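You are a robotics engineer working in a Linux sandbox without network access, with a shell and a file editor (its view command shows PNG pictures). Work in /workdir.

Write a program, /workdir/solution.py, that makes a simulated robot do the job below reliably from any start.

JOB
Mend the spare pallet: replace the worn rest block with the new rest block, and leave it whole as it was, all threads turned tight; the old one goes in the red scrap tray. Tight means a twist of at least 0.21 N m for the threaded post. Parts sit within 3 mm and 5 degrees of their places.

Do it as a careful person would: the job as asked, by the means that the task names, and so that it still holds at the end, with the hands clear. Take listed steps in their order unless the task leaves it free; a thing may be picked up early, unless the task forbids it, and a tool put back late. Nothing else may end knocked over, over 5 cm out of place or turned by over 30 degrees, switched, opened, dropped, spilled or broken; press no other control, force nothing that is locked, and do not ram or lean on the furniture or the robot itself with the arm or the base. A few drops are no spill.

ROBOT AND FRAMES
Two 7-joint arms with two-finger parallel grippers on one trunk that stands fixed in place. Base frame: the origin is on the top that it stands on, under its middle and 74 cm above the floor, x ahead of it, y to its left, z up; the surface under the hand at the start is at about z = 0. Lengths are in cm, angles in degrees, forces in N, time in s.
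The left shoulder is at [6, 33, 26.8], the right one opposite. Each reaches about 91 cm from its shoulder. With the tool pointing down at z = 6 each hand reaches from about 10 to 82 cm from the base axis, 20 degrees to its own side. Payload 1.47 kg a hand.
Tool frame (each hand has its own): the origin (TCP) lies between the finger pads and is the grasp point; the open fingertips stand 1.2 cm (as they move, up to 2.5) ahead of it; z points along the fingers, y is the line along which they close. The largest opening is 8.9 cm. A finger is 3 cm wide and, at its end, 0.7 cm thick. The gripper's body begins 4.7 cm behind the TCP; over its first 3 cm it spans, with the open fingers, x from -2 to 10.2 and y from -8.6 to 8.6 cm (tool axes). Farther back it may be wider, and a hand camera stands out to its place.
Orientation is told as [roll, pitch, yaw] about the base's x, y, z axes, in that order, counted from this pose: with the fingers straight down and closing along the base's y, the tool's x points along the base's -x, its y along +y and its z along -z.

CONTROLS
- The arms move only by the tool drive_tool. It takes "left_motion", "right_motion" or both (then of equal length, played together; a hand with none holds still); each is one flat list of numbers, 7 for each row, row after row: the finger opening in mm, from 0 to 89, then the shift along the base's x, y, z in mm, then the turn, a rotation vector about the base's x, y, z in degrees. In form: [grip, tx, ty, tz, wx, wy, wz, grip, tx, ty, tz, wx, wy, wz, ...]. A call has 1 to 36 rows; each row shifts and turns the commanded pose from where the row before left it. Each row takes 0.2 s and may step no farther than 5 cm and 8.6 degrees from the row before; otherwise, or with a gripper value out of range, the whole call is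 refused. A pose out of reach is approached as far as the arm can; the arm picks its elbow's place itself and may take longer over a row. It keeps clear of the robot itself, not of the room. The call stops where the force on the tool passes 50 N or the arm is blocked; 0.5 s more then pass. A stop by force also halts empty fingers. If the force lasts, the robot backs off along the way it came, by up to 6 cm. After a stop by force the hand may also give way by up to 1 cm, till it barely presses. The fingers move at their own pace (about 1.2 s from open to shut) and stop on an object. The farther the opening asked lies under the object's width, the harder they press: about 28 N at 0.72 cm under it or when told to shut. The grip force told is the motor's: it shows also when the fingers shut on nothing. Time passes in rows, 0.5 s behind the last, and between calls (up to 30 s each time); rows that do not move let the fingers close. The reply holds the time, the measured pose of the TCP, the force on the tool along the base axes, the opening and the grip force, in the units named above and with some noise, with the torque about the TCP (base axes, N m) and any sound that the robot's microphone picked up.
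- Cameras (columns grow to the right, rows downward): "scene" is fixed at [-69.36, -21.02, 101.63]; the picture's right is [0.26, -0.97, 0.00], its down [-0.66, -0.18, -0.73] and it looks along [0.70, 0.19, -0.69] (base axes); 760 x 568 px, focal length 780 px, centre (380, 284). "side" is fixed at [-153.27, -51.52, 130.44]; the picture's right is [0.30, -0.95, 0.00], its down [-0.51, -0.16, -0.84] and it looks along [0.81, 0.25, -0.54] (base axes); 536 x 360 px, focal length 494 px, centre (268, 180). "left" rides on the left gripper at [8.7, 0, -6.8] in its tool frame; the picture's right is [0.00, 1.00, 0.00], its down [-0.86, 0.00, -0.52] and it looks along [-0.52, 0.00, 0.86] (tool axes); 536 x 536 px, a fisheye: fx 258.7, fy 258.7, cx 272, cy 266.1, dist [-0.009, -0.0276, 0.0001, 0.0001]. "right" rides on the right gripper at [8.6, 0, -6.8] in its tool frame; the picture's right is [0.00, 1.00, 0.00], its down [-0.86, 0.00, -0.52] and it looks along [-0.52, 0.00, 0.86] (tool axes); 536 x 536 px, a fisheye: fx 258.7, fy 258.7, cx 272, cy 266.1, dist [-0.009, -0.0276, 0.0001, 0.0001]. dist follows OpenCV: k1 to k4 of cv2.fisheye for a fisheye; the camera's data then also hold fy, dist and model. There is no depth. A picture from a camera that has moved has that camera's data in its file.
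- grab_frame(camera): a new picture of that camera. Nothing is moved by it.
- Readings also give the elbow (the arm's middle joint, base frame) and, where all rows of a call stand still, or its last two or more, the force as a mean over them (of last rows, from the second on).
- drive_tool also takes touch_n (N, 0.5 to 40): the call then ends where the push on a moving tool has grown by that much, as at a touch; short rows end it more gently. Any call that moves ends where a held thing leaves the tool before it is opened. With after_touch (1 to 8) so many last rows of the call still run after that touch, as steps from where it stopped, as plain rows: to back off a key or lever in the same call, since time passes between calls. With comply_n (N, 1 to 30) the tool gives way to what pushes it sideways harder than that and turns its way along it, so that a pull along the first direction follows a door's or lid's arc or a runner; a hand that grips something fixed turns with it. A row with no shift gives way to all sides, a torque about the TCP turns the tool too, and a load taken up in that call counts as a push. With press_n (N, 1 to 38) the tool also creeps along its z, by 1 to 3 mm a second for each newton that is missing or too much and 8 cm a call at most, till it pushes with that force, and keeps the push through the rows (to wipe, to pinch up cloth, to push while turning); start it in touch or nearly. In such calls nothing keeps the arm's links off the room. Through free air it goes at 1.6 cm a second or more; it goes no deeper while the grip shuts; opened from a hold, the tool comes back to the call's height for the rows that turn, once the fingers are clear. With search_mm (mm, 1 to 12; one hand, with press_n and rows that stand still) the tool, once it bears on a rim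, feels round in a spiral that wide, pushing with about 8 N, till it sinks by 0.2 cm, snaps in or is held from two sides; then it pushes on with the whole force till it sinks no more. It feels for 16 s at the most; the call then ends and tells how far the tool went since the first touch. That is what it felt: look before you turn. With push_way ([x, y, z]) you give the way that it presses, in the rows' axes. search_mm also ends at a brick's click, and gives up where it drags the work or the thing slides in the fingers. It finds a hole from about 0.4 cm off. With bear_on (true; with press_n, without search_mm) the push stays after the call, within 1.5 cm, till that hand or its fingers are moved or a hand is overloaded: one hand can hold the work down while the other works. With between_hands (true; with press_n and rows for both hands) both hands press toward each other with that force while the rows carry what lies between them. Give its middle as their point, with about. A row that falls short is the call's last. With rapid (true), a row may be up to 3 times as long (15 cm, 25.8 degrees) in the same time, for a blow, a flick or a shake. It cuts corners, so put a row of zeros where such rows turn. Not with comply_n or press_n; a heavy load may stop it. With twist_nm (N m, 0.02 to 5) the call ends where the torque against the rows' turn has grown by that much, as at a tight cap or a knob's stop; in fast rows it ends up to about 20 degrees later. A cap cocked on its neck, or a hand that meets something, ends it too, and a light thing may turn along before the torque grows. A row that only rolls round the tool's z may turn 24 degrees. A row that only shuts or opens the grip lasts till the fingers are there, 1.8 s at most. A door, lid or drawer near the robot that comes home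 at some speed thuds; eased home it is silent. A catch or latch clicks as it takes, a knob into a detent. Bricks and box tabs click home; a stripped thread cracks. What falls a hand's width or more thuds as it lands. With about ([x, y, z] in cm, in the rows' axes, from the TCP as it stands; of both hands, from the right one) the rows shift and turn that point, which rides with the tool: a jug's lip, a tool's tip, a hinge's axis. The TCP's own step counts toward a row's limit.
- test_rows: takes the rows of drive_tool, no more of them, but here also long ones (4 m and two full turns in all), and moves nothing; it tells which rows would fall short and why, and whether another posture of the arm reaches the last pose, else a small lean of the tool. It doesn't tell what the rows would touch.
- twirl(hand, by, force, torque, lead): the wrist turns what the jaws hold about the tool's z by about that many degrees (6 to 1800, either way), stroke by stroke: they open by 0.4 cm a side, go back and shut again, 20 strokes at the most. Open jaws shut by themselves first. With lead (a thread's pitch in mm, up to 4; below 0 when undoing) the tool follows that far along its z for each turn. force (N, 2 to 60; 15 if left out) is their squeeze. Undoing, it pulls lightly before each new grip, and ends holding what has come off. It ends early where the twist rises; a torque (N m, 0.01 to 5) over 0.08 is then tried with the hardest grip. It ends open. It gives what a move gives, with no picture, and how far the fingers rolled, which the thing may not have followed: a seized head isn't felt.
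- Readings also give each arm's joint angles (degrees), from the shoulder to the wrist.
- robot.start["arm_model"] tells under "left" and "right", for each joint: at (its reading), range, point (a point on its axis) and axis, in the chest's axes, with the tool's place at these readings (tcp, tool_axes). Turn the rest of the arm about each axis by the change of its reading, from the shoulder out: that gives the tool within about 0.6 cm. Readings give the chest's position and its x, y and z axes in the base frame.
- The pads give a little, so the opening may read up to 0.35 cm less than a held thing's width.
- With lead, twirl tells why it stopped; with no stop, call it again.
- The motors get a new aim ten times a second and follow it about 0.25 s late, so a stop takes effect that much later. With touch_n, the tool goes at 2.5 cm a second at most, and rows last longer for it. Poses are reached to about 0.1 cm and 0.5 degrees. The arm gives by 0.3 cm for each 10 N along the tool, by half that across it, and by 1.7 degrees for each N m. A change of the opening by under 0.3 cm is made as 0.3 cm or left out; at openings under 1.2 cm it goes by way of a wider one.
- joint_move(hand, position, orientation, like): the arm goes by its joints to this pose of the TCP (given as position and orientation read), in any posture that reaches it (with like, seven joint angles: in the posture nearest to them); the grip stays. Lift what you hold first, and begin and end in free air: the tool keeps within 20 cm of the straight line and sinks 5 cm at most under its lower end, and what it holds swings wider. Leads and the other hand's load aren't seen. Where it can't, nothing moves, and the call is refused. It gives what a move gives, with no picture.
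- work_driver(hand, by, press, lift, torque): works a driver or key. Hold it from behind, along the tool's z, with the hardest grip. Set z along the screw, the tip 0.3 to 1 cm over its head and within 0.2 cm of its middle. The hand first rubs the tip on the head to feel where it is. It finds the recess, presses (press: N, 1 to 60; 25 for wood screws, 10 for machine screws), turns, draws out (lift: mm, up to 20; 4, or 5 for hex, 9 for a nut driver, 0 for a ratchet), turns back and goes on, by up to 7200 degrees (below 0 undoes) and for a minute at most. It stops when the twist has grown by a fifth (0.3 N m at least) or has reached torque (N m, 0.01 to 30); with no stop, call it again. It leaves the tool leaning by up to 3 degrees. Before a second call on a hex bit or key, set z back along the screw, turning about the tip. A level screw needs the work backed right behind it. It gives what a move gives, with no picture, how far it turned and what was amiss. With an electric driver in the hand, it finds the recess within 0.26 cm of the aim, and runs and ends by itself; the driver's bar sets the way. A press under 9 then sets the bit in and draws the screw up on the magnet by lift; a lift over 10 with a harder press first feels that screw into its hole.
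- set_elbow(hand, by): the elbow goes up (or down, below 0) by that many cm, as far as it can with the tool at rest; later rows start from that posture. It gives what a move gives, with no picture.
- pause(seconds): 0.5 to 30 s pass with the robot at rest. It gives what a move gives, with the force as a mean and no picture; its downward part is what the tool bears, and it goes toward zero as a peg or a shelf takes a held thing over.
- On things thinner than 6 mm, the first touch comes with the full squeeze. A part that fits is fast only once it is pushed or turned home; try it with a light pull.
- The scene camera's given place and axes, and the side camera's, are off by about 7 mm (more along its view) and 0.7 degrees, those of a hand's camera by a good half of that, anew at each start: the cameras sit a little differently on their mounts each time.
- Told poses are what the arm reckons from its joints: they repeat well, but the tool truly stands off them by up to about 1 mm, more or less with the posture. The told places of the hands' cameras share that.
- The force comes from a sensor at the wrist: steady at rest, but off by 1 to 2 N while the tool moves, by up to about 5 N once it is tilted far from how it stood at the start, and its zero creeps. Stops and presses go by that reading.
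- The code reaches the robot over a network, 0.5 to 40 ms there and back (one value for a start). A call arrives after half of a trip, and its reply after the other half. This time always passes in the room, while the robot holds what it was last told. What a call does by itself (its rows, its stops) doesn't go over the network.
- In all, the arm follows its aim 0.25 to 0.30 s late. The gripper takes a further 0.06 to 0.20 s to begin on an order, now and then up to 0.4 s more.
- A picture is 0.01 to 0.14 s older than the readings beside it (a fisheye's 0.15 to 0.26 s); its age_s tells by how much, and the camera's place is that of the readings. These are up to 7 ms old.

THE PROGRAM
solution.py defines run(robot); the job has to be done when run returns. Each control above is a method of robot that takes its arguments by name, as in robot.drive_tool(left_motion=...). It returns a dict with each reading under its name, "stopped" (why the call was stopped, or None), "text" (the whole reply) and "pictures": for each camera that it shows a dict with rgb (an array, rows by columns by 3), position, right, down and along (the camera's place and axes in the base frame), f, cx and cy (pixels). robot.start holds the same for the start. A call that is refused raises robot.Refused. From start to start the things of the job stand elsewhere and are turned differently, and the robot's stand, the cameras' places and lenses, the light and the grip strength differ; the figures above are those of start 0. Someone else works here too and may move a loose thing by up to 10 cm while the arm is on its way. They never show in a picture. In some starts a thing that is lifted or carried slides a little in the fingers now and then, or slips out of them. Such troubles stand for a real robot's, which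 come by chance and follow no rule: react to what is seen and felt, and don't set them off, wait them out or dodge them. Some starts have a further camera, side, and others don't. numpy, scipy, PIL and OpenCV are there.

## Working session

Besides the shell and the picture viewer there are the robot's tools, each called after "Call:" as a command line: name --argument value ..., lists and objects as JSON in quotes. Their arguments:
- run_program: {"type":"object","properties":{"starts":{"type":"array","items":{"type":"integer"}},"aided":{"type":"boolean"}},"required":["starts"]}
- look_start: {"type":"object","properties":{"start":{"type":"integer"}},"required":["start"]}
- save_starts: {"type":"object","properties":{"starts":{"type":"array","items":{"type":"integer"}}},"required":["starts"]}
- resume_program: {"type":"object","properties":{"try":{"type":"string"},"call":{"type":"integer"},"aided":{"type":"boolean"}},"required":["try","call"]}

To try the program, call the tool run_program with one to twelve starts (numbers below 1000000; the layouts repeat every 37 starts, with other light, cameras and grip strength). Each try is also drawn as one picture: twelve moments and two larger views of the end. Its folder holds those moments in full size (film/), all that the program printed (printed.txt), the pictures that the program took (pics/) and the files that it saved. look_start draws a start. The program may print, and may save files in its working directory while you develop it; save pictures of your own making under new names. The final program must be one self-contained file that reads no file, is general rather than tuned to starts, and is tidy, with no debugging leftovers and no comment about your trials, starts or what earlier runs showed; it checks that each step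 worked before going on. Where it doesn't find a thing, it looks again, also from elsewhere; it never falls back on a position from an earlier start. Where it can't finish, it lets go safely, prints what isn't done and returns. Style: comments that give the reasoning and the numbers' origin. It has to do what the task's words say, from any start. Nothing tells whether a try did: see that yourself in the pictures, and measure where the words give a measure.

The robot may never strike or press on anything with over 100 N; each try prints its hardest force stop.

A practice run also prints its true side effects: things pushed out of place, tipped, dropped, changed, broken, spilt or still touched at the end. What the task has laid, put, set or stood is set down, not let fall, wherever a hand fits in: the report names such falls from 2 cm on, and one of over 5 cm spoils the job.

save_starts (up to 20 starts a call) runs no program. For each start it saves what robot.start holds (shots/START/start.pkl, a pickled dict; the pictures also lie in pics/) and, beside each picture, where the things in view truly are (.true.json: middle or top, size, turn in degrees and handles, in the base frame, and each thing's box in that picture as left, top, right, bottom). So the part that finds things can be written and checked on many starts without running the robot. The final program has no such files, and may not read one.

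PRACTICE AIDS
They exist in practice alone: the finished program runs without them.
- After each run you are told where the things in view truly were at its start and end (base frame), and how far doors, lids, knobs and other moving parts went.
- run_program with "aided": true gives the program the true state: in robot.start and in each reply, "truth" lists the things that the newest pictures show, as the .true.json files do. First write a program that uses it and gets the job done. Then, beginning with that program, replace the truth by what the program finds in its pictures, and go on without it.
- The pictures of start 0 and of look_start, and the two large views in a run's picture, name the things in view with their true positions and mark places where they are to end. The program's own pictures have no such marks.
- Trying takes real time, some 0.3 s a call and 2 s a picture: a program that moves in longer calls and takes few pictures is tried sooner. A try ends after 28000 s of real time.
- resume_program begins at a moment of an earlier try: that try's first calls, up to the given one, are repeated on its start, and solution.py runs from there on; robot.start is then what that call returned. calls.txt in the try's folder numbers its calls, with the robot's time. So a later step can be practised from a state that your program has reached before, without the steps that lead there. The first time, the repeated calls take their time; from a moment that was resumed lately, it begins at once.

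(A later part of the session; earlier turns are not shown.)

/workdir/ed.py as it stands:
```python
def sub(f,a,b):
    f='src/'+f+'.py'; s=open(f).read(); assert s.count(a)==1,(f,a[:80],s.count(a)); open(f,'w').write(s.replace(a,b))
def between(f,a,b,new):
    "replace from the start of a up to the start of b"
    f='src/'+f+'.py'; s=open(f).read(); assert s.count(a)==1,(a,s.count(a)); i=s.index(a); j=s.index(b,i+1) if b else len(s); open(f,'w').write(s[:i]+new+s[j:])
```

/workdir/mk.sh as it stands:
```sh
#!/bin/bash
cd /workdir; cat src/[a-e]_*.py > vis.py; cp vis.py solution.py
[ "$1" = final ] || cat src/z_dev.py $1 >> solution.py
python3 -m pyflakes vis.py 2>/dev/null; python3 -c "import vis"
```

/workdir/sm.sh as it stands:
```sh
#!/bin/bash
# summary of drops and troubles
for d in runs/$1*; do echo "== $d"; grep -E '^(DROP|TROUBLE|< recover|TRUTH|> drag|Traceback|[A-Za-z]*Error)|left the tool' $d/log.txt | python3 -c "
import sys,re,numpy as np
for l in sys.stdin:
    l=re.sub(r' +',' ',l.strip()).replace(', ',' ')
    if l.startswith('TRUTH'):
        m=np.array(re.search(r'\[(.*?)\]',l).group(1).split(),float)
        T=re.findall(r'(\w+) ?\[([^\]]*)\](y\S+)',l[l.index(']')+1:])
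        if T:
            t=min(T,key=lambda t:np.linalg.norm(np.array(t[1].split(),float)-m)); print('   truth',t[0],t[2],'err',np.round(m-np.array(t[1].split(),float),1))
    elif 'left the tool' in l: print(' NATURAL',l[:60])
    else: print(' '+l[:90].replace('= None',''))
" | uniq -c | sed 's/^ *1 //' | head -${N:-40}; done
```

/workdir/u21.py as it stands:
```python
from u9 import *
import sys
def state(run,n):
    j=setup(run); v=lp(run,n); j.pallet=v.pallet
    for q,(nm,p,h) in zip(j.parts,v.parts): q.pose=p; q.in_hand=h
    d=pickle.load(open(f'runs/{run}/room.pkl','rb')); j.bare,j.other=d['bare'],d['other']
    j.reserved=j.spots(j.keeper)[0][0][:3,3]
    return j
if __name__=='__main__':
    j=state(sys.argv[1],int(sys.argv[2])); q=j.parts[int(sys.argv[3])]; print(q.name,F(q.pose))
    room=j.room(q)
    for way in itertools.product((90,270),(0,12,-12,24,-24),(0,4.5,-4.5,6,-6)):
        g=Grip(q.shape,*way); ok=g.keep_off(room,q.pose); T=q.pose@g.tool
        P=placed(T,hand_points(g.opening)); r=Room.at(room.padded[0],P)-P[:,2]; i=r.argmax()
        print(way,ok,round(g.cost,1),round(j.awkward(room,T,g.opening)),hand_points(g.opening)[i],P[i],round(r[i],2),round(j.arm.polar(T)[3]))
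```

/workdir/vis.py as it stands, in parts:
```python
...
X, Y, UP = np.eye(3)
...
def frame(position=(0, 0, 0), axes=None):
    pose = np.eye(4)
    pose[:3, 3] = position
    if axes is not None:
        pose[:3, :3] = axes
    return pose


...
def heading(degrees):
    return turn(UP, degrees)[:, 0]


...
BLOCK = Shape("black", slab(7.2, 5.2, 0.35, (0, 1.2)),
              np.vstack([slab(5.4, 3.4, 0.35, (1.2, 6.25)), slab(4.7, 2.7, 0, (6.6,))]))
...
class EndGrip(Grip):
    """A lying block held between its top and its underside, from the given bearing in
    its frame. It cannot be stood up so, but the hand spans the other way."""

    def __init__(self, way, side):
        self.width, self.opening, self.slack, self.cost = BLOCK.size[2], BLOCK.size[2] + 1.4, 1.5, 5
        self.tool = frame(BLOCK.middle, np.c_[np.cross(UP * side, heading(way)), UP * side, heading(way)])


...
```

```bash
cd /workdir && cat src/a_head.py src/c_room.py
```

```text
"""Mend the spare pallet: swap its worn rest block for the new one.

The leaflet gives the build: the block sits on two dowels, the keeper plate goes
over the block and two studs, and two posts screw onto the studs. So the arm on
the pallet's side takes off posts and keeper, stands them on bare table, sets the
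worn block down in the tray, and builds the pallet up again round the new block.

Everything is found in the pictures, anew before each grip and each fit. Lengths
are in cm, angles in degrees, forces in N; poses are 4 x 4 matrices in the base
frame. The sizes of the parts are measured ones.
"""
import itertools
from contextlib import suppress

import cv2
import numpy as np
from scipy import ndimage
from scipy.optimize import least_squares
from scipy.spatial.transform import Rotation

X, Y, UP = np.eye(3)


class Trouble(Exception):
    """A step did not work; it may be tried again after a fresh look."""


class GiveUp(Exception):
    """The job cannot be finished."""


# ---------------------------------------------------------------- geometry

def turn(axis, degrees):
    return cv2.Rodrigues(np.radians(np.asarray(axis, float) * degrees))[0]


def frame(position=(0, 0, 0), axes=None):
    pose = np.eye(4)
    pose[:3, 3] = position
    if axes is not None:
        pose[:3, :3] = axes
    return pose


def level(position, yaw):
    return frame(position, turn(UP, yaw))


def nudge(six):
    """The pose for a shift and a rotation vector."""
    return frame(six[:3], turn(six[3:], 1))


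def shifted(pose, by):
    return frame(by) @ pose


def spun(pose, rotation, about=None):
    """The pose turned about a point, by default its own origin."""
    about = pose[:3, 3] if about is None else about
    return frame(about, rotation) @ frame(-about) @ pose


def placed(pose, points):
    return np.asarray(points) @ pose[:3, :3].T + pose[:3, 3]


def inverse(pose):
    return frame(-pose[:3, 3] @ pose[:3, :3], pose[:3, :3].T)


def turn_between(first, second):
    return Rotation.from_matrix(second[:3, :3] @ first[:3, :3].T).as_rotvec(degrees=True)


def norm(vectors):
    return np.linalg.norm(vectors, axis=-1)


def unit(vectors):
    return vectors / (norm(vectors)[..., None] + 1e-12)


def wrap(degrees):
    return (degrees + 180) % 360 - 180


def bearing(vector):
    return np.degrees(np.arctan2(vector[1], vector[0]))


def heading(degrees):
    return turn(UP, degrees)[:, 0]


def tilt(pose):
    return np.degrees(np.arccos(np.clip(pose[2, 2], -1, 1)))


def across(pose):
    """The bearing, in its own frame, of the level line across a thing that lies."""
    return bearing(np.cross(UP, pose[:3, 2]) @ pose[:3, :3])


def gap(first, second):
    """The level distance between two poses."""
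    return norm(first[:2, 3] - second[:2, 3])


def lattice(xs, ys, zs):
    return np.stack(np.meshgrid(xs, ys, zs, indexing="ij"), -1)


def square(centre, reach, step, heights):
    offsets = np.arange(-reach, reach + step / 2, step)
    return lattice(centre[0] + offsets, centre[1] + offsets, heights)


def slab(length, width, corner, heights, facets=1):
    """Vertices of an upright prism whose corners are cut off in so many facets."""
    angles = np.radians(np.linspace(0, 90, facets + 1))
    quarter = [length / 2 - corner, width / 2 - corner] + corner * np.c_[np.cos(angles), np.sin(angles)]
    return np.array([(x * sx, y * sy, z) for x, y in quarter
                     for sx in (1, -1) for sy in (1, -1) for z in heights])


# ---------------------------------------------------------------- the things

class Shape:
    """A thing as convex pieces of one colour. Its origin is the middle of its
    underside, its x runs along its length; all are alike after half a turn."""

    def __init__(self, colour, *pieces):
        self.colour, self.pieces = colour, pieces
        self.vertices = np.vstack(pieces)
        self.size = np.ptp(self.vertices, axis=0)
        self.middle = UP * self.size[2] / 2
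        self.core = np.vstack([
            piece.mean(0) + lattice(*[(-0.3, 0, 0.3)] * 3).reshape(-1, 3) * np.ptp(piece, axis=0)
            for piece in pieces])


POST = Shape("blue", np.vstack([slab(3.0, 3.0, 1.5, (0.1, 13.55), 10), slab(2.7, 2.7, 1.35, (0, 13.7), 10)]))
KEEPER = Shape("brass", slab(16.0, 5.4, 0.7, (0, 1.0), 3))
BLOCK = Shape("black", slab(7.2, 5.2, 0.35, (0, 1.2)),
              np.vstack([slab(5.4, 3.4, 0.35, (1.2, 6.25)), slab(4.7, 2.7, 0, (6.6,))]))
TRAY = Shape("red", slab(15.0, 13.0, 1.0, (0, 5.0), 3))
FLOOR = 0.4               # the height of the tray's floor

# The pallet's frame is the block's seat on the deck, with x through both studs
# and y toward the brass bar. The four black holes in the deck's corners show
# where it is even when it is stripped.
DECK = 2.4
PALLET_MIDDLE = np.array([0, 5.25, 0])
HOLES = PALLET_MIDDLE + np.array([(x, y, 0) for x in (-13.2, 13.2) for y in (-7.45, 7.45)])
HOLE_RADIUS = 0.5
STUDS = (-6.0, 6.0)
BAR, BAR_SIZE = np.array([0, 10.5, 0]), (17, 4, 1.4)
RESTS = np.array([0, DECK])       # what things stand on


# ---------------------------------------------------------------- keeping clear

def box_points(xs, ys, zs, spacing=1.5):
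    return lattice(*[np.linspace(*span, int(abs(span[1] - span[0]) / spacing) + 2)
                     for span in (xs, ys, zs)]).reshape(-1, 3)


def hand_points(opening):
    """Points all over the hand, in the tool's frame."""
    inner = opening / 2
    finger = np.vstack([box_points((-1.5, 1.5), (inner, inner + 0.8), (fingertip(opening), -1.5)),
                        box_points((-1.8, 1.8), (inner, inner + 3.0), (-2.0, -4.7))])
    body = box_points((-2.0, 4.0), (-6.5, 6.5), (-4.7, -7.7))
    wrist = box_points((-4.5, 4.5), (-5.5, 5.5), (-8.0, -24.0), 3)
    camera = box_points((4.0, 10.4), (-1.8, 1.8), (-5.0, -10.0))
    return np.vstack([finger, finger * [1, -1, 1], body, wrist, camera])


def shape_points(shape):
    return np.vstack([box_points(*np.c_[piece.min(0), piece.max(0)]) for piece in shape.pieces])


class Room:
    """How high things reach over each spot of the table."""

    STEP = 0.5
    GRID = lattice(np.arange(-25, 85, STEP), np.arange(-80, 80, STEP), [0])[:, :, 0]
    MARGINS = (0, 1, 2, 3.5)

    def __init__(self, boxes, other=0):
        self.heights = np.zeros(self.GRID.shape[:2]) + other
        for pose, size in boxes:
            corners = placed(pose, slab(size[0], size[1], 0, (0, size[2])))
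            cover = np.zeros(self.heights.shape, np.uint8)
            cv2.fillConvexPoly(cover, cv2.convexHull(self.cells(corners)[:, ::-1].astype(np.int32)), 1)
            self.heights = np.maximum(self.heights, cover * corners[:, 2].max())
        self.padded = {}
        for margin in self.MARGINS:
            cells = 2 * int(margin / self.STEP) + 1
            disc = cv2.getStructuringElement(cv2.MORPH_ELLIPSE, (cells, cells))
            self.padded[margin] = cv2.dilate(self.heights, disc)

    @classmethod
    def cells(cls, points):
        cells = np.rint((points - cls.GRID[0, 0])[..., :2] / cls.STEP).astype(int)
        return np.clip(cells, 0, np.array(cls.GRID.shape[:2]) - 1)

    @classmethod
    def at(cls, chart, points):
        return chart[tuple(np.moveaxis(cls.cells(points), -1, 0))]

    def rise(self, points, margin):
        """How far the points must go up to clear all within the margin beside them."""
        return (self.at(self.padded[margin], points) - points[..., 2]).max(-1)

    def tightness(self, points):
        """0 with room all round, more the nearer something is, 100 for a touch."""
        costs = zip(self.MARGINS, (100, 8, 3, 1))
        return next((cost for margin, cost in costs if self.rise(points, margin) > 0), 0)


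def column(x, y, width, height):
    """Boxes that together cover a round column."""
    return [(level([x, y, 0], yaw), (width, 0.42 * width, height)) for yaw in (0, 45, 90, 135)]


# The robot's own fixed parts: the mast's round foot, the plate on it, its pole,
# which leans backward, and the two arms' columns with their flanges.
ROBOT_BOXES = (column(0, 0, 9.6, 8) + [(frame([-1.6, 0, 0]), (18.8, 6, 12)), (frame([-6, 0, 0]), (18, 6, 60))]
               + [box for y in (33, -33) for box in column(6, y, 10.5, 30) + column(6, y, 12.5, 1.5)])


def table_tones(views):
    """For each view, its colours over the room's grid, and where it shows them."""
    pixels = [view.project(Room.GRID) for view in views]
    return [(sample(view.tone, spots), sample(view.valid, spots) > 0.99) for view, spots in zip(views, pixels)]


def bare_table(views, pallet):
    """Where on the room's grid at least two views show the table's own colour."""
    beside = box_distance(pallet @ frame(PALLET_MIDDLE - UP * DECK), (30, 18.5, 1), Room.GRID)
    votes = np.zeros(beside.shape)
    for tone, valid in table_tones(views):
        tone = cv2.GaussianBlur(tone, (0, 0), 0.7) + 1e-3
        table = valid & (beside > 1) & (beside < 8)
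        if table.sum() < 200:
            continue
        tone /= np.median(tone[table], 0)
        # The faintest thing on the table, the grey stand, differs by 10 % in hue;
        # the table's own shading stays within a quarter of its brightness.
        bright = tone.mean(2)
        votes = votes + valid * (np.ptp(tone, axis=2) < 0.055 * bright) * (np.abs(bright - 1) < 0.25)
    return ~ndimage.binary_opening(votes < 2, iterations=2)


def find_leaflet(views, pallet):
    """Boxes that cover the leaflet, none if it is not seen. It is an A3 board that
    leans back by 27 degrees. Its foot is a 42 cm line on the table, which faces
    the pallet and has the brighter paper behind it in all views."""
    tones, valid = zip(*table_tones(views))
    bright = np.ma.median(np.ma.array(np.mean(tones, 3), mask=~np.array(valid)), 0).filled(np.nan)
    best, foot = 0.6, None
    for yaw in range(0, 360, 2):
        facing = level(pallet[:3, 3] * [1, 1, 0], yaw)
        grid = placed(facing, lattice(np.arange(-45, 45, 1.0), np.arange(12, 50, 0.5), [0])[:, :, 0])
        strips = Room.at(bright, grid)
        steps = np.nan_to_num(ramp(strips[:, 3:] - strips[:, :-3], 0.05, 0.25))
        score = ndimage.uniform_filter1d(steps, 42, 0, mode="constant")[21:-21]
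        if score.max() > best:
            along, out = np.unravel_index(np.argmax(score), score.shape)
            best, foot = score.max(), level(grid[along + 21, out + 1], yaw)
    if foot is None:
        return []
    return [(foot @ frame(Y * (front + 20) / 2), (44, 20 - front, min(2 * front + 4, 27)))
            for front in range(0, 14, 2)]
```

```bash
cd /workdir && cat src/d_arm.py src/z_dev.py; cat u26.py; cat mkres.py
```

```text
# ---------------------------------------------------------------- moving

DOWN = np.diag([-1.0, 1.0, -1.0])     # the tool's axes at orientation [0, 0, 0]
MAX_TWIST = 135   # either side of the hand's natural yaw; beyond it the elbow swings wide


class Arm:
    """One arm, driven by absolute poses of its tool."""

    def __init__(self, robot, side):
        self.robot, self.side, self.reply = robot, side, robot.start
        self.shoulder = np.array([6.0, 33.0 if side == "left" else -33.0, 0])
        self.aim, self.opening = self.pose, self.read("gripper_width")
        self.load = None      # the width of what it holds

    def read(self, name):
        return np.array(self.reply[f"{self.side}_{name}"], float)

    @property
    def pose(self):
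        axes = Rotation.from_euler("xyz", self.read("orientation"), degrees=True).as_matrix()
        return frame(self.read("position"), axes @ DOWN)

    def holds(self):
        # A firm grip reads 22 to 29 N, fingers with nothing between them none.
        return (self.load is not None and self.read("gripper_force") > 10
                and abs(self.read("gripper_width") - self.load) < 0.4)

    def misses(self, goal, distance, degrees):
        return norm((self.pose - goal)[:3, 3]) > distance or norm(turn_between(self.pose, goal)) > degrees

    def rows(self, poses):
        rows = []
        for before, pose in zip([self.aim] + poses, poses):
            rows += [np.clip(self.opening * 10, 0, 89), *(pose - before)[:3, 3] * 10, *turn_between(before, pose)]
        return [float(value) for value in rows]

    def play(self, poses, **guards):
        """Go through the poses. Tells whether one of the guards stopped the arm."""
        stopped = None
        while poses and not stopped:
            now, poses = poses[:36], poses[36:]
            try:
                self.reply = self.robot.drive_tool(**{self.side + "_motion": self.rows(now)}, **guards)
            except self.robot.Refused as refusal:
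                raise Trouble(f"the move was refused ({refusal})") from None
            stopped = self.reply["stopped"]
            # The next rows start where the last ones aimed, unless the arm did not get there.
            strayed = stopped or "press_n" in guards
            short = not strayed and self.misses(now[-1], 1, 4)
            self.aim = self.pose if strayed or short else now[-1]
            if self.load is not None and not self.holds():
                raise Trouble("it slipped out of the fingers")
            if short:
                raise Trouble("the arm fell short")
        if stopped and (not guards or self.load is not None and "blocked" in stopped):
            raise Trouble("the arm was stopped: " + stopped)
        return bool(stopped)

    def line(self, goal, step=2.5, rest=0, **guards):
        start = self.aim
        shift, rotation = (goal - start)[:3, 3], turn_between(start, goal)
        count = int(max(norm(shift) / step, norm(rotation) / 8)) + 1
        poses = [shifted(spun(start, turn(rotation, share)), shift * share)
                 for share in np.arange(1, count + 1) / count]
        return self.play(poses + [goal] * rest, **guards)

    def rest(self, rows=3, **guards):
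        return self.play([self.aim] * rows, **guards)

    def force(self):
        """The force on the tool, as a mean if the last rows were at rest."""
        return self.read("mean force" if f"{self.side}_mean force" in self.reply else "force")

    def give_way(self):
        """Go with what pulls the hand sideways. Arm and pads give by some 0.03 cm a newton."""
        pull = self.force() * [1, 1, 0]
        if norm(pull) > 2:        # less is within what the sensor and the joints can tell
            self.line(shifted(self.aim, np.clip(0.03 * pull, -0.4, 0.4)), rest=2)

    def open(self, opening):
        self.opening, self.load = min(opening, 8.9), None
        self.rest(1)

    def grip(self, width):
        """Squeeze fully (that takes 0.72 cm under the width), but no farther, so
        that fingers that lose their load do not sweep it aside."""
        self.opening = width - 1.0
        self.rest(3)
        self.load = width
        if not self.holds():
            self.load = None
            raise Trouble("the fingers did not close on it")

    def roll(self, degrees, rise=0.0):
        """Poses that turn the tool about the upright through its TCP."""
        count = int(abs(degrees) / 23.5) + 1      # such rows may turn 24 degrees
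        return [shifted(spun(self.aim, turn(UP, degrees * share)), UP * rise * share)
                for share in np.arange(1, count + 1) / count]

    def settle(self, goal, point):
        """Bring the tool to the goal more exactly than the 0.1 cm and 0.5 degrees
        of a plain move, judged at a point in its frame. Friction in the joints
        leaves the same error after the same approach, so each try comes from above."""
        aim = goal
        self.line(shifted(aim, UP * 0.8))
        for attempt in range(3):
            self.play([shifted(aim, UP * 0.8)] * (2 * bool(attempt)) + [shifted(aim, UP * 0.4), aim, aim])
            miss = placed(goal, point) - placed(self.pose, point)
            if norm(miss[:2]) < 0.04 and norm(turn_between(self.pose, goal)) < 0.45:
                break
            aim = goal @ inverse(self.pose) @ aim

    def polar(self, pose):
        """Bearing and distance from the shoulder, height, twist and lean of a pose.
        At twist 0 the camera is on the far side, and joint 7 mid-range."""
        out = pose[:3, 3] - self.shoulder
        back = -pose[:3, 2]
        lean = unit(np.cross(UP, back)) * np.degrees(np.arccos(np.clip(back[2], -1, 1)))
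        twist = wrap(bearing(turn(lean, -1) @ pose[:3, 0]) - bearing(out))
        return np.array([bearing(out), norm(out[:2]), out[2], twist, *(turn(UP, -bearing(out)) @ lean)[:2]])

    def unpolar(self, way, distance, height, twist, *lean):
        axes = turn(UP, way) @ turn([*lean, 0], 1) @ turn(UP, twist + 180) @ DOWN
        return frame(self.shoulder + heading(way) * distance + UP * height, axes)

    def upright(self, point, twist=0):
        """The tool straight down at a point."""
        out = point - self.shoulder
        return self.unpolar(bearing(out), norm(out[:2]), out[2], twist, 0, 0)

    def swing(self, *corners):
        """Closely spaced poses through polar corners. Going round the shoulder like
        this keeps the elbow up and the wrist unwound."""
        poses = [self.unpolar(*corners[0])]
        for start, goal in zip(corners, corners[1:]):
            # Fine enough that no point of the hand jumps more than about 2 cm.
            count = int(np.max(np.abs(goal - start) / [3, 2, 3, 10, 5, 5])) + 1
            poses += [self.unpolar(*values) for values in np.linspace(start, goal, count + 1)[1:]]
        return poses

    def follow(self, poses, step):
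        """Go along closely spaced poses in rows of the given length, and come to rest."""
        poses = [self.aim] + poses
        time = np.cumsum([0] + [max(norm((b - a)[:3, 3]) / step, norm(turn_between(a, b)) / 8.2) + 1e-6
                                for a, b in zip(poses, poses[1:])])
        rows = []
        for moment in np.linspace(0, time[-1], int(time[-1]) + 2)[1:]:
            index = np.searchsorted(time, moment - 1e-9) - 1
            before, after = poses[index:index + 2]
            share = (moment - time[index]) / (time[index + 1] - time[index])
            rows.append(shifted(spun(before, turn(turn_between(before, after), share)),
                                (after - before)[:3, 3] * share))
        self.play(rows + [poses[-1]] * 2)
        if self.misses(self.aim, 0.25, 0.8):      # more than friction leaves: the aim was reckoned wrongly
            self.aim = self.pose
        self.raise_elbow()

    def raise_elbow(self, aside=12):
        """As the hand turns, the elbow drifts aside: toward the room, and in the end
        into postures that the arm cannot get out of."""
        out = unit((self.aim[:3, 3] - self.shoulder) * [1, 1, 0])
        if abs(np.cross(out, self.read("elbow") - self.shoulder)[2]) > aside:
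            with suppress(self.robot.Refused):
                self.reply = self.robot.set_elbow(hand=self.side, by=30)

    def passes_upright(self, start, goal):
        """Whether the upper arm passes the upright between two poses of the tool, 35
        to 45 cm out. Unless the elbow is then in line, the shoulder flips round,
        and near the arm's column a flipped one lets the elbow sink to the table."""
        near, far = sorted(self.polar(pose)[1] for pose in (start, goal))
        return near < 45 and far > 35 and far - near > 4

    def flipped(self):
        return abs(self.read("joint angles")[2]) > 90

    def unwind(self):
        """Go back to the plain posture if shoulder or wrist has flipped over or is
        near the end of its range: that leaves no room for a full stroke."""
        joints = self.read("joint angles")
        if self.flipped() or abs(joints[4]) > 90 or joints[5] < 0 or abs(joints[6]) > 170:
            self.rise()
            with suppress(Trouble):
                self.line(self.upright(self.aim[:3, 3], self.polar(self.aim)[3]))
            ahead = self.shoulder + X * 28 + UP * 42
            with suppress(self.robot.Refused):
                self.reply = self.robot.joint_move(hand=self.side, position=ahead.tolist(), orientation=[0, 0, 180],
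                                                   like=[0, -40, 0, 120, 0, 100, 0])
                self.aim = self.pose

    def rise(self):
        """Straight up, to where the hand is over everything on the table."""
        self.line(shifted(self.aim, UP * max(36 - self.aim[2, 3], 0)), step=4)

    def withdraw(self):
        """Feel the way back out of a tight place. An arm that is then too folded to
        go straight up rights the hand and stretches as it goes."""
        self.line(self.aim @ frame(-UP * 6), step=0.5, touch_n=15)
        self.raise_elbow()
        if not self.reaches([shifted(self.aim, UP * 10)]):
            now = self.polar(self.aim)
            for out in (0, 6, -6):
                route = self.swing(now, np.r_[now[:4] + [0, out, 10, 0], 0, 0])[1:]
                if self.reaches(route):
                    self.play(route, touch_n=8)
                    return

    def park(self):
        """Out of the other arm's way. A wall may stand close by, so the hand first
        draws in along its own arm, and then feels its way round to straight ahead."""
        self.rise()
        now = self.polar(self.aim)
        drawn = np.r_[now[0], min(now[1], 23), now[2:]]
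        self.follow(self.swing(now, drawn), 4)
        if self.play(self.swing(drawn, np.r_[0, drawn[1:]])[1:], touch_n=8):
            touched = self.polar(self.aim)
            self.play(self.swing(touched, touched + [np.sign(now[0]) * 10, 0, 0, 0, 0, 0])[1:])

    def reaches(self, *routes):
        """Whether the arm can go along these routes in turn. A call takes 36 rows."""
        poses = []
        for route in routes:
            picks = np.unique(np.linspace(0, len(route) - 1, 17).round().astype(int))
            poses += [route[index] for index in picks]
        try:
            return "short" not in self.robot.test_rows(**{self.side + "_motion": self.rows(poses)})["text"]
        except self.robot.Refused:
            return False


# ---- practice logging
import pickle, time, traceback
_log = open("log.txt", "w")
np.set_printoptions(suppress=True, linewidth=250, precision=2)
def LOG(*a): print(*a, file=_log, flush=True)
class _Proxy:
    def __init__(s, r): s.r = r; s.start = r.start; s.Refused = r.Refused; s.n = 0; s.job = None; s.truth = []
    def __getattr__(s, name):
        def call(**k):
            r = getattr(s.r, name)(**k); s.n += 1
            if r.get('truth'): s.truth = r['truth']
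            if name == 'drive_tool':
                h = 'left' if 'left_motion' in k else 'right'
                LOG(f"  #{s.n} t{r['t']} n{len(k[h+'_motion'])//7}", *[f"{a}={b}" for a, b in k.items() if 'motion' not in a], r[h+'_position'], r[h+'_orientation'], 'F', r.get(h+'_mean force', r[h+'_force']), 'T', r[h+'_wrist_torque'][2], 'w', r[h+'_gripper_width'], r[h+'_gripper_force'], 'q', [round(q) for q in r[h+'_joint angles']], 'e', [round(q) for q in r[h+'_elbow']], ('STOP ' + r['stopped'][11:90]) if r['stopped'] else '', *[l for l in r['text'].split('\n') if l.startswith(('heard', 'the '))])
            elif name == 'grab_frame':
                LOG(f"  #{s.n} picture")
                p = dict(r['pictures'][k['camera']]); p['rgb'] = cv2.imencode('.png', p['rgb'])[1]
                pickle.dump(dict(p=p, tool=s.job.arm.pose, w=s.job.arm.read('gripper_width'), mount=s.job.mount.copy(), truth=r.get('truth'), pallet=s.job.pallet, parts=[(q.name, q.pose, q.in_hand) for q in s.job.parts]), open(f'p{s.n:03d}.pkl', 'wb'))
            elif name in ('set_elbow', 'joint_move'):
                h = k['hand']; LOG(f"  #{s.n} {'ELBOW' if name == 'set_elbow' else 'JOINT'} t{r['t']}", r[h+'_position'], r[h+'_orientation'], 'q', [round(q) for q in r[h+'_joint angles']], 'e', r[h+'_elbow'], r['stopped'], r['text'][:100].replace('\n', ' '))
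            else: LOG(f"  #{s.n} {name}", r['text'][:230])
            return r
        return call
def _truth(s): return ' '.join(f"{t['name'][:4]}{t['centre']}y{t['yaw']}t{t['tilt']}" for t in s.truth if 'centre' in t and any(k in t['name'] for k in ('block','threaded','keeper')))
def _fmt(v):
    if isinstance(v, Part): return f"<{v.name} {_fmt(v.pose)}{' LOST' if v.lost else ''}{' hand ' + _fmt(v.in_hand) if v.in_hand is not None else ''}>"
    if isinstance(v, Grip): return f"<grip w{v.width:.1f} {v.tool[:3,3]} lean{180-tilt(v.tool):.0f} c{v.cost:.1f}>"
    if isinstance(v, np.ndarray) and v.shape == (4, 4): return f"{v[:3,3]}y{bearing(v[:3,0]):.1f}t{tilt(v):.1f}"
    if isinstance(v, (list, tuple)): return '(' + ' '.join(_fmt(x) for x in v[:5]) + ')'
    if isinstance(v, View): return 'view'
    if isinstance(v, (float, np.floating)): return f'{v:.2f}'
    return '' if callable(v) or isinstance(v, Shape) else str(v)
def _wrap(owner, name, before=True):
    f = getattr(owner, name) if owner else globals()[name]
    def g(*a, **k):
        args = a[1:] if owner else a
        if before: LOG('>', name, *map(_fmt, args))
        t = time.process_time()
        try: r = f(*a, **k)
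        except (Trouble, GiveUp) as e: LOG('!!', name, e); raise
        if name == 'recover': LOG('TRUTH', _fmt(args[0].middle), _truth(a[0].robot))
        if name == 'inspect': LOG('INSPECT', *[_fmt(q) for q in a[0].parts])
        LOG('<', name, *[_fmt(x) for x in args if isinstance(x, Part)], '=', _fmt(r), ('pallet ' + _fmt(a[0].pallet)) if name in ('check_pallet', 'survey') else '', f'cpu{time.process_time()-t:.1f}' if time.process_time() - t > 1 else '')
        return r
    if owner: setattr(owner, name, g)
    else: globals()[name] = g
for _n in 'attempt survey drag recover find_bore take fit_on set_down release let_go unscrew run_in tighten creep'.split(): _wrap(Job, _n)
for _n in 'choose confirm sight_load check_pallet discover inspect'.split(): _wrap(Job, _n, False)
for _n in ('search', 'fit_pallet'): _wrap(None, _n, False)
_ti = Trouble.__init__
def _ti2(self, *a): LOG('TROUBLE', *a); _ti(self, *a)
Trouble.__init__ = _ti2
_init = Job.__init__
def _init2(self, robot): _init(self, robot); robot.job = self
Job.__init__ = _init2
_run = run
def run(robot):
    p = _Proxy(robot)
    try: _run(p)
    except Exception: LOG(traceback.format_exc()); raise
    finally:
        j = p.job
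        if getattr(j, 'bare', None) is not None: pickle.dump(dict(bare=j.bare, other=j.other, mount=j.mount), open('room.pkl', 'wb'))

_follow = Arm.follow
def _f2(self, *a):
    _follow(self, *a); LOG('drift', (self.pose - self.aim)[:3, 3], turn_between(self.aim, self.pose))
Arm.follow = _f2
from u21 import *
run=sys.argv[1]; j=state(run,int(sorted(glob.glob(f'runs/{run}/p*.pkl'))[int(sys.argv[2])][-7:-4])); q=j.parts[int(sys.argv[3])]; q.in_hand=None; print(F(q.pose))
room=j.room(q)
goals=j.spots(q,True)
for g,c in goals: print(F(g),round(c))
tg=j.turned_goals(room,q,goals); print(len(tg),[ (F(g),round(c)) for g,c in tg[:6]])
for g in j.grips(q,room):
    a=j.awkward(room,q.pose@g.tool,g.opening)
    if a<100:
        print(round(a),round(g.cost,1),sorted(round(j.awkward(room,goal@g.tool,g.opening)) for goal,_ in tg)[:5])
H=j.room().heights; im=np.dstack([np.clip(H*25,0,255),np.clip(H*9,0,255),j.bare*90]).astype(np.uint8)[::-1,::-1].copy()
for g,c in goals:
    i=Room.cells(g[:3,3]); cv2.circle(im,(int(im.shape[1]-1-i[1]),int(im.shape[0]-1-i[0])),2,(255,255,255),-1)
mont([cv2.resize(im,None,fx=3,fy=3)],1,'v/a.png',1)
# dev: build a solution.py that goes on from a saved state.  usage: mkres.py RUN PICTURE LOSTINDEX FIRSTSTEP
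from u21 import *
import base64, zlib, subprocess
run,n,lost,first=sys.argv[1],int(sys.argv[2]),int(sys.argv[3]),sys.argv[4]
j=state(run,n); v=lp(run,n); d=pickle.load(open(f'runs/{run}/room.pkl','rb'))
data=dict(side=j.arm.side,pallet=j.pallet.tolist(),poses=[q.pose.tolist() for q in j.parts],mount=d['mount'].tolist(),bare=j.bare.tolist(),other=j.other.tolist(),leaflet=[(p.tolist(),s) for p,s in j.leaflet])
blob=base64.b64encode(zlib.compress(pickle.dumps(data))).decode()
open('x_tmp.py','w').write(f'''
import base64, zlib
def _survey(self):
    d=pickle.loads(zlib.decompress(base64.b64decode({blob!r})))
    if self.arm.side!=d['side']: self.arm,self.idle=self.idle,self.arm
    self.pallet,self.mount,self.bare,self.other=[np.array(d[k]) for k in('pallet','mount','bare','other')]
    self.leaflet=[(np.array(p),s) for p,s in d['leaflet']]
    self.posts=[Part("post",POST,None,a) for a in STUDS]; self.keeper,self.worn=Part("keeper plate",KEEPER,None),Part("worn block",BLOCK,None)
    self.new,self.tray=Part("new block",BLOCK,None),Part("scrap tray",TRAY,None)
    self.parts=self.posts+[self.keeper,self.worn,self.tray,self.new]
    for q,p in zip(self.parts,d['poses']): q.pose=np.array(p)
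    self.parts[{lost}].lost=True
Job.survey=_survey
_att=Job.attempt
def _att2(self,step,*a):
    if step.startswith({first!r}): self._go=True
    if step.startswith('find') or getattr(self,'_go',0): return _att(self,step,*a)
Job.attempt=_att2
''')
subprocess.run(['./mk.sh','x_tmp.py'])
```

```bash
cd /workdir && cat > e1.py <<'EOF'
from ed import *
sub('e_job','''    its frame. It cannot be stood up so, but the hand spans the other way."""

    def __init__(self, way, side):
        self.width, self.opening, self.slack, self.cost = BLOCK.size[2], BLOCK.size[2] + 1.4, 1.5, 5
        self.tool = frame(BLOCK.middle, np.c_[np.cross(UP * side, heading(way)), UP * side, heading(way)])
''','''    its frame. It cannot be stood up so, but the hand spans the other way. The pads
    stay 0.8 cm short of its middle, or the tips would meet the table before it does."""

    def __init__(self, way, side):
        self.width, self.opening, self.slack, self.cost = BLOCK.size[2], BLOCK.size[2] + 1.4, 0.7, 5
        inward = heading(way)
        self.tool = frame(BLOCK.middle - 0.8 * inward, np.c_[np.cross(UP * side, inward), UP * side, inward])
''')
EOF
python3 e1.py && ./mk.sh && python3 u26.py 044_start149 -1 5; N=6 ./sm.sh 044 | head -120
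```

```text
[26.12 27.48  5.49]y-126.0t105.6
[51.58 57.35  2.89]y89.6t100.0 13
[54.58 54.35  2.89]y89.6t100.0 14
[48.58 60.35  2.89]y89.6t100.0 14
[55.58 50.35  2.89]y89.6t100.0 15
[44.58 61.35  2.89]y89.6t100.0 15
[40.58 62.35  2.89]y89.6t100.0 15
[36.58 62.35  2.89]y89.6t100.0 16
[50.58 53.35  2.89]y89.6t100.0 16
[47.58 56.35  2.89]y89.6t100.0 16
90 [('[51.58 57.35  2.89]y89.6t100.0', 31), ('[53.21 54.54  2.89]y149.6t100.0', 29), ('[54.83 54.1   2.89]y179.6t100.0', 25), ('[56.46 54.54  2.89]y-150.4t100.0', 23), ('[57.65 55.73  2.89]y-120.4t100.0', 22), ('[58.08 57.35  2.89]y-90.4t100.0', 21)]
10 5 [2, 2, 2, 2, 2]
8 5 [2, 2, 2, 2, 2]
11 5 [4, 4, 4, 4, 4]
8 5 [4, 4, 4, 4, 4]
== runs/044_start140
 TROUBLE it is not where it was
   truth new y-106.0t0 err [-0.2 -0.   0. ]
 < recover <new block [ 5.75 21.38 0. ]y73.7t0.0>  cpu3.9
== runs/044_start141
 DROP take post 0.11 [ 24.33 -24.29 10.32]y-44.2t0.3
 TROUBLE it slipped out of the fingers
   truth thre y-3.0t92 err [ 0.  -0.1 -0.1]
 < recover <post [ 15.27 -18.72 1.89]y-93.8t92.0>  cpu2.1
 DROP take post 0.21 [ 38.83 -33.77 5.85]y-44.5t0.5
 TROUBLE it does not touch down
== runs/044_start142
 DROP put the new 0.14 [12.08 10.34 4.21]y-9.9t0.2
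 TROUBLE it slipped out of the fingers
   truth new y165.0t0 err [-0.2  0.1  0. ]
 < recover <new block [10.33 8.84 0. ]y-15.2t0.0>  cpu3.0
      2  TROUBLE the arm fell short
 DROP screw post 0.71 [17.51 20.41 7.12]y-165.3t0.3
== runs/044_start143
 DROP put the worn 0.8 [ 60.16 -40.39 6.87]y-22.5t0.2
 TROUBLE it slipped out of the fingers
   truth worn y-42.0t0 err [ 0.1  0.  -0.4]
 < recover <worn block [ 60.27 -40.27 0. ]y-42.7t0.0>  cpu3.0
 TROUBLE it is not where it was
   truth new y-103.0t0 err [ 0.1 -0.   0. ]
== runs/044_start144
 DROP put the worn 0.89 [17.83 -2.85 6.86]y162.1t0.1
 TROUBLE it slipped out of the fingers
   truth worn y169.0t0 err [ 0.1  0.2 -0.4]
 < recover <worn block [18.05 -3.44 0. ]y169.2t0.0>  cpu3.1
== runs/044_start145
 DROP put the worn 0.89 [47.38 3.94 6.89]y-11.3t0.1
 TROUBLE it slipped out of the fingers
   truth worn y146.0t99 err [ 0.3 -0.1  0.2]
 < recover <worn block [50.6 4.82 4.32]y-32.7t99.6>  cpu2.9
 DROP screw post 0.65 [21.25 16.43 7.39]y150.4t0.2
      2  TROUBLE the arm fell short
== runs/044_start146
 DROP take post 0.33 [ 30.5 -15.86 7.03]y-34.7t0.1
 TROUBLE it slipped out of the fingers
   truth thre y21.0t105 err [ 0.  0. -0.]
 < recover <post [ 24.08 -16.46 4.81]y-71.1t104.6>  cpu2.2
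 DROP put the worn 0.39 [ 36.72 -32.93 6.99]y-53.7t0.1
 TROUBLE it slipped out of the fingers
== runs/044_start147
 DROP take post 0.76 [42.72 39.24 3.94]y-157.5t0.2
      2  TROUBLE the arm fell short
   truth thre y5.0t90 err [-0.   0.1 -0. ]
 < recover <post [42.87 37.98 1.42]y-84.9t89.5>  cpu2.4
 DROP take post 0.1 [24.4 17.37 10.34]y-133.8t0.1
 TROUBLE it slipped out of the fingers
== runs/044_start148
 DROP take post 0.26 [23.23 14.69 7.23]y-152.6t0.1
 TROUBLE it slipped out of the fingers
   truth thre y-44.0t105 err [-0.2 -0.  -0. ]
 < recover <post [21.69 12.33 4.93]y54.2t104.9>  cpu2.6
 DROP put the worn 0.39 [27.21 10.31 7.42]y-158.1t0.8
 TROUBLE it slipped out of the fingers
== runs/044_start149
 DROP take post 0.43 [32.34 19.96 6.83]y-136.1t0.2
      2  TROUBLE it does not touch down
   truth thre y-83.0t90 err [-0.1 -0.2 -0. ]
 < recover <post [52.15 17.56 1.36]y7.0t89.0>  cpu2.7
 DROP put the worn 0.32 [29.27 20.84 6.91]y-152.7t0.1
 TROUBLE it slipped out of the fingers
== runs/044_start150
 DROP take post 0.19 [26.92 23.9 10.42]y-117.1t0.3
 DROP put the new 0.44 [13.82 11.89 4.31]y152.8t0.1
 TROUBLE it slipped out of the fingers
   truth new y135.0t0 err [ 0.  -0.2  0. ]
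 < recover <new block [11.91 12.04 0. ]y134.8t0.0>  cpu3.6
 TROUBLE it is not where it was
== runs/044_start151
 DROP put the new 0.23 [16.8 13.45 4.15]y43.1t0.3
 TROUBLE it slipped out of the fingers
   truth new y43.0t0 err [0.2 0.1 0. ]
 < recover <new block [15.77 12.55 0. ]y42.9t0.0>  cpu3.4
```

```bash
cd /workdir && grep -n -E "DROP|TROUBLE|> attempt|> recover|< recover|picture" runs/044_start149/log.txt | cut -c1-170 | sed -n '/put the new block on/,$p' | head -60
```

```text
447:> attempt put the new block on  <new block [10.2  16.64  0.  ]y101.1t0.0>
456:  #296 picture
460:  #299 picture
470:DROP put the new 0.5 [21.46 18.61  4.77]y162.7t0.1
474:TROUBLE it slipped out of the fingers
481:> recover <new block [26.85 29.36  7.52]y-135.4t0.4 LOST>
485:  #313 picture
490:  #317 picture
495:  #321 picture
500:< recover <new block [26.18 27.46  5.57]y-125.2t106.1> = None  cpu3.7
513:TROUBLE the hand could not get round it
520:> recover <new block [26.18 27.46  5.57]y-125.2t106.1 LOST>
525:  #336 picture
530:  #340 picture
535:  #344 picture
540:< recover <new block [26.15 27.5   5.57]y-125.4t106.1> = None  cpu2.8
554:TROUBLE the hand could not get round it
561:> recover <new block [26.15 27.5   5.57]y-125.4t106.1 LOST>
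565:  #359 picture
569:  #362 picture
574:  #366 picture
579:< recover <new block [26.14 27.5   5.56]y-125.3t105.6> = None  cpu2.6
593:TROUBLE the hand could not get round it
600:> recover <new block [26.14 27.5   5.56]y-125.3t105.6 LOST>
604:  #381 picture
608:  #384 picture
613:  #388 picture
618:< recover <new block [26.16 27.52  5.53]y-125.3t105.5> = None  cpu3.0
632:TROUBLE the hand could not get round it
639:> recover <new block [26.16 27.52  5.53]y-125.3t105.5 LOST>
643:  #403 picture
647:  #406 picture
652:  #410 picture
657:< recover <new block [26.13 27.49  5.54]y-125.5t105.8> = None  cpu2.5
671:TROUBLE the hand could not get round it
678:> recover <new block [26.13 27.49  5.54]y-125.5t105.8 LOST>
682:  #425 picture
686:  #428 picture
691:  #432 picture
696:< recover <new block [26.13 27.5   5.49]y-125.9t105.6> = None  cpu2.7
709:TROUBLE the hand could not get round it
716:> recover <new block [26.13 27.5   5.49]y-125.9t105.6 LOST>
721:  #447 picture
725:  #450 picture
730:  #454 picture
735:< recover <new block [26.12 27.48  5.49]y-126.0t105.6> = None  cpu2.6
748:TROUBLE the hand could not get round it
755:> recover <new block [26.12 27.48  5.49]y-126.0t105.6 LOST>
760:  #469 picture
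764:  #472 picture
769:  #476 picture
774:< recover <new block [26.14 27.49  5.49]y-125.8t105.6> = None  cpu2.5
787:TROUBLE the hand could not get round it
```

```bash
cd /workdir && grep -n -E "DROP|TROUBLE|> attempt|> recover|< recover|> drag|< choose" runs/044_start141/log.txt | cut -c1-190 | head -70
```

```text
1:> attempt find the things 
40:> attempt take post 1 off  <post [ 22.79 -25.41   4.6 ]y-45.1t0.0>
43:< choose <post [ 22.79 -25.41   4.6 ]y-45.1t0.0> = (<grip w3.0 [ 0.   0.  11.7] lean0 c0.0> [ 38.02 -10.66   0.  ]y-150.0t0.0)  
107:DROP take post 0.11 [ 24.33 -24.29  10.32]y-44.2t0.3
109:TROUBLE it slipped out of the fingers
116:> recover <post [ 24.34 -24.31  10.41]y-44.3t0.2 LOST>
141:< recover <post [ 15.27 -18.72   1.89]y-93.8t92.0> = None  cpu2.1
144:< choose <post [ 15.27 -18.72   1.89]y-93.8t92.0> = (<grip w3.0 [-1.53  0.   10.19] lean60 c3.5> [34.02 -6.66  0.  ]y120.0t0.0)  
175:> attempt take post 2 off  <post [ 31.25 -33.91   4.6 ]y-45.1t0.0>
178:< choose <post [ 31.25 -33.91   4.6 ]y-45.1t0.0> = (<grip w3.0 [ 0.   0.  11.7] lean0 c0.0> [ 56.02 -31.66   0.  ]y180.0t0.0)  
247:DROP take post 0.21 [ 38.83 -33.77   5.85]y-44.5t0.5
257:TROUBLE it does not touch down
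266:< choose <post [ 55.97 -31.58   0.47]y-180.0t0.3 hand [ 5.7  -1.    8.57]y176.5t142.0> = None  
267:TROUBLE the hand could not get round it
275:> recover <post [ 56.07 -31.65  -6.62]y179.9t0.1 LOST>
302:< recover <post [ 69.1  -32.57   1.44]y-3.6t90.1> = None  cpu2.3
372:< choose <post [ 69.1  -32.57   1.44]y-3.6t90.1> = None  cpu2.9
375:< choose <post [ 69.1  -32.57   1.44]y-3.6t90.1> = (<grip w3.0 [-1.24  0.    8.1 ] lean90 c2.5> [ 67.64 -34.43   1.5 ]y-90.5t90.0)  
405:TROUBLE the hand could not get round it
479:< choose <post [ 67.48 -34.35   1.35]y-15.2t90.1> = None  cpu2.4
482:< choose <post [ 67.48 -34.35   1.35]y-15.2t90.1> = (<grip w3.0 [-1.33  0.    8.1 ] lean90 c2.7> [ 67.64 -34.43   1.5 ]y-105.0t90.0)  
512:TROUBLE the hand could not get round it
586:< choose <post [ 67.57 -34.26   1.31]y-14.7t90.1> = None  cpu2.4
589:< choose <post [ 67.57 -34.26   1.31]y-14.7t90.1> = (<grip w3.0 [-1.37 -0.    8.1 ] lean90 c2.7> [ 67.64 -34.43   1.5 ]y75.0t90.0)  
619:TROUBLE the hand could not get round it
695:< choose <post [ 67.53 -34.49   1.4 ]y-14.7t90.1> = None  cpu2.9
698:< choose <post [ 67.53 -34.49   1.4 ]y-14.7t90.1> = (<grip w3.0 [-1.28 -0.    8.1 ] lean90 c2.6> [ 67.64 -34.43   1.5 ]y75.0t90.0)  
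728:TROUBLE the hand could not get round it
791:< choose <post [ 67.61 -33.9    1.35]y-157.6t89.6> = (<grip w3.0 [-1.41  0.01 11.31] lean45 c4.4> [ 57.02 -31.66   0.  ]y120.0t0.0)  cpu2.2
823:> attempt take the keeper plate off  <keeper plate [ 27.02 -29.66   3.6 ]y-45.1t0.0>
826:< choose <keeper plate [ 27.02 -29.66   3.6 ]y-45.1t0.0> = (<grip w5.4 [0.   0.   2.15] lean0 c0.0> [20.02 -2.66  0.  ]y30.0t0.0)  
848:DROP take the keeper 0.86 [18.07 -6.74  4.51]y15.4t0.1
850:TROUBLE it slipped out of the fingers
857:> recover <keeper plate [18.07 -6.74  4.5 ]y15.4t0.1 LOST>
875:< recover <keeper plate [18.8  -8.62  0.75]y14.4t0.0> = None  cpu2.3
878:< choose <keeper plate [18.8  -8.62  0.75]y14.4t0.0> = (<grip w5.4 [0.   0.   2.15] lean0 c0.0> [19.02 -0.66  0.  ]y60.0t0.0)  
909:> attempt put the worn block in the tray  <worn block [ 27.02 -29.66   2.4 ]y-45.1t0.0>
912:< choose <worn block [ 27.02 -29.66   2.4 ]y-45.1t0.0> = (<grip w3.4 [0.  0.  5.1] lean0 c0.0> [ 51.22 -48.99   0.4 ]y-14.8t0.0)  
944:> attempt put the new block on  <new block [ 29.49 -48.57   0.  ]y169.0t0.0>
947:< choose <new block [ 29.49 -48.57   0.  ]y169.0t0.0> = (<grip w3.4 [0.  0.  5.1] lean0 c0.0> [ 27.02 -29.66   2.4 ]y134.9t0.0)  
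966:DROP put the new 0.29 [ 28.83 -42.68   4.42]y141.3t0.1
968:TROUBLE it slipped out of the fingers
975:> recover <new block [ 28.83 -42.68   4.41]y141.3t0.1 LOST>
993:< recover <new block [ 30.02 -45.37   0.  ]y156.2t0.0> = None  cpu3.4
996:< choose <new block [ 30.02 -45.37   0.  ]y156.2t0.0> = (<grip w3.4 [0.  0.  5.1] lean0 c0.0> [ 27.02 -29.66   2.4 ]y134.9t0.0)  
1030:> attempt put the keeper plate back  <keeper plate [19.1  -0.66  0.  ]y60.4t0.0>
1033:< choose <keeper plate [19.1  -0.66  0.  ]y60.4t0.0> = (<grip w5.4 [0.   0.   2.37] lean0 c0.4> [ 27.02 -29.66   3.6 ]y-45.1t0.0)  
1052:DROP put the keeper 0.46 [ 22.63 -12.97   7.53]y28.6t0.5
1054:TROUBLE it slipped out of the fingers
1062:> recover <keeper plate [ 22.63 -12.97   7.52]y28.6t0.5 LOST>
1079:< recover <keeper plate [ 21.01 -10.46   0.7 ]y38.2t15.6> = None  cpu1.9
1080:< choose <keeper plate [ 21.01 -10.46   0.7 ]y38.2t15.6> = None  
1081:> drag <keeper plate [ 21.01 -10.46   0.7 ]y38.2t15.6>
1091:TROUBLE the hand could not get round it
1097:> recover <keeper plate [ 21.01 -10.46   0.7 ]y38.2t15.6 LOST>
1115:< recover <keeper plate [21.31 -9.51  0.  ]y37.8t0.0> = None  cpu1.5
1116:< choose <keeper plate [21.31 -9.51  0.  ]y37.8t0.0> = None  
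1117:> drag <keeper plate [21.31 -9.51  0.  ]y37.8t0.0>
1127:TROUBLE the hand could not get round it
1133:> recover <keeper plate [21.31 -9.51  0.  ]y37.8t0.0 LOST>
1150:< recover <keeper plate [20.98 -7.35  0.  ]y38.6t0.0> = None  cpu2.1
1153:< choose <keeper plate [20.98 -7.35  0.  ]y38.6t0.0> = (<grip w5.4 [0.   0.   2.37] lean0 c0.4> [ 27.02 -29.66   3.6 ]y-45.1t0.0)  
1188:> attempt screw post 1 on  <post [34.05 -6.69  0.  ]y120.1t0.0>
1192:< choose <post [34.05 -6.69  0.  ]y120.1t0.0> = (<grip w3.0 [ 0.   0.  11.7] lean0 c0.0> [ 22.79 -25.41   4.6 ]y104.9t0.0)  
1212:DROP screw post 0.52 [ 19.89 -21.04   6.03]y136.7t0.1
1222:TROUBLE it sits too far askew in the fingers to be turned
1231:< choose <post [ 20.47 -24.88   6.23]y-115.4t12.8 hand [ 2.24 -0.63 15.17]y-90.7t167.3> = (<grip w3.0 [ 0.06 -1.09 15.31] lean13 c0.0> [ 27.02 -45.66  -0.  ]y90.0t0.0)  
1252:< choose <post [ 26.99 -45.69  -0.  ]y90.3t0.0> = (<grip w3.0 [ 0.   0.  11.7] lean0 c0.0> [ 22.79 -25.41   4.6 ]y134.9t0.0)  
1270:TROUBLE it slipped out of the fingers
1278:> recover <post [ 22.49 -25.99   7.56]y-86.3t2.0 LOST>
```

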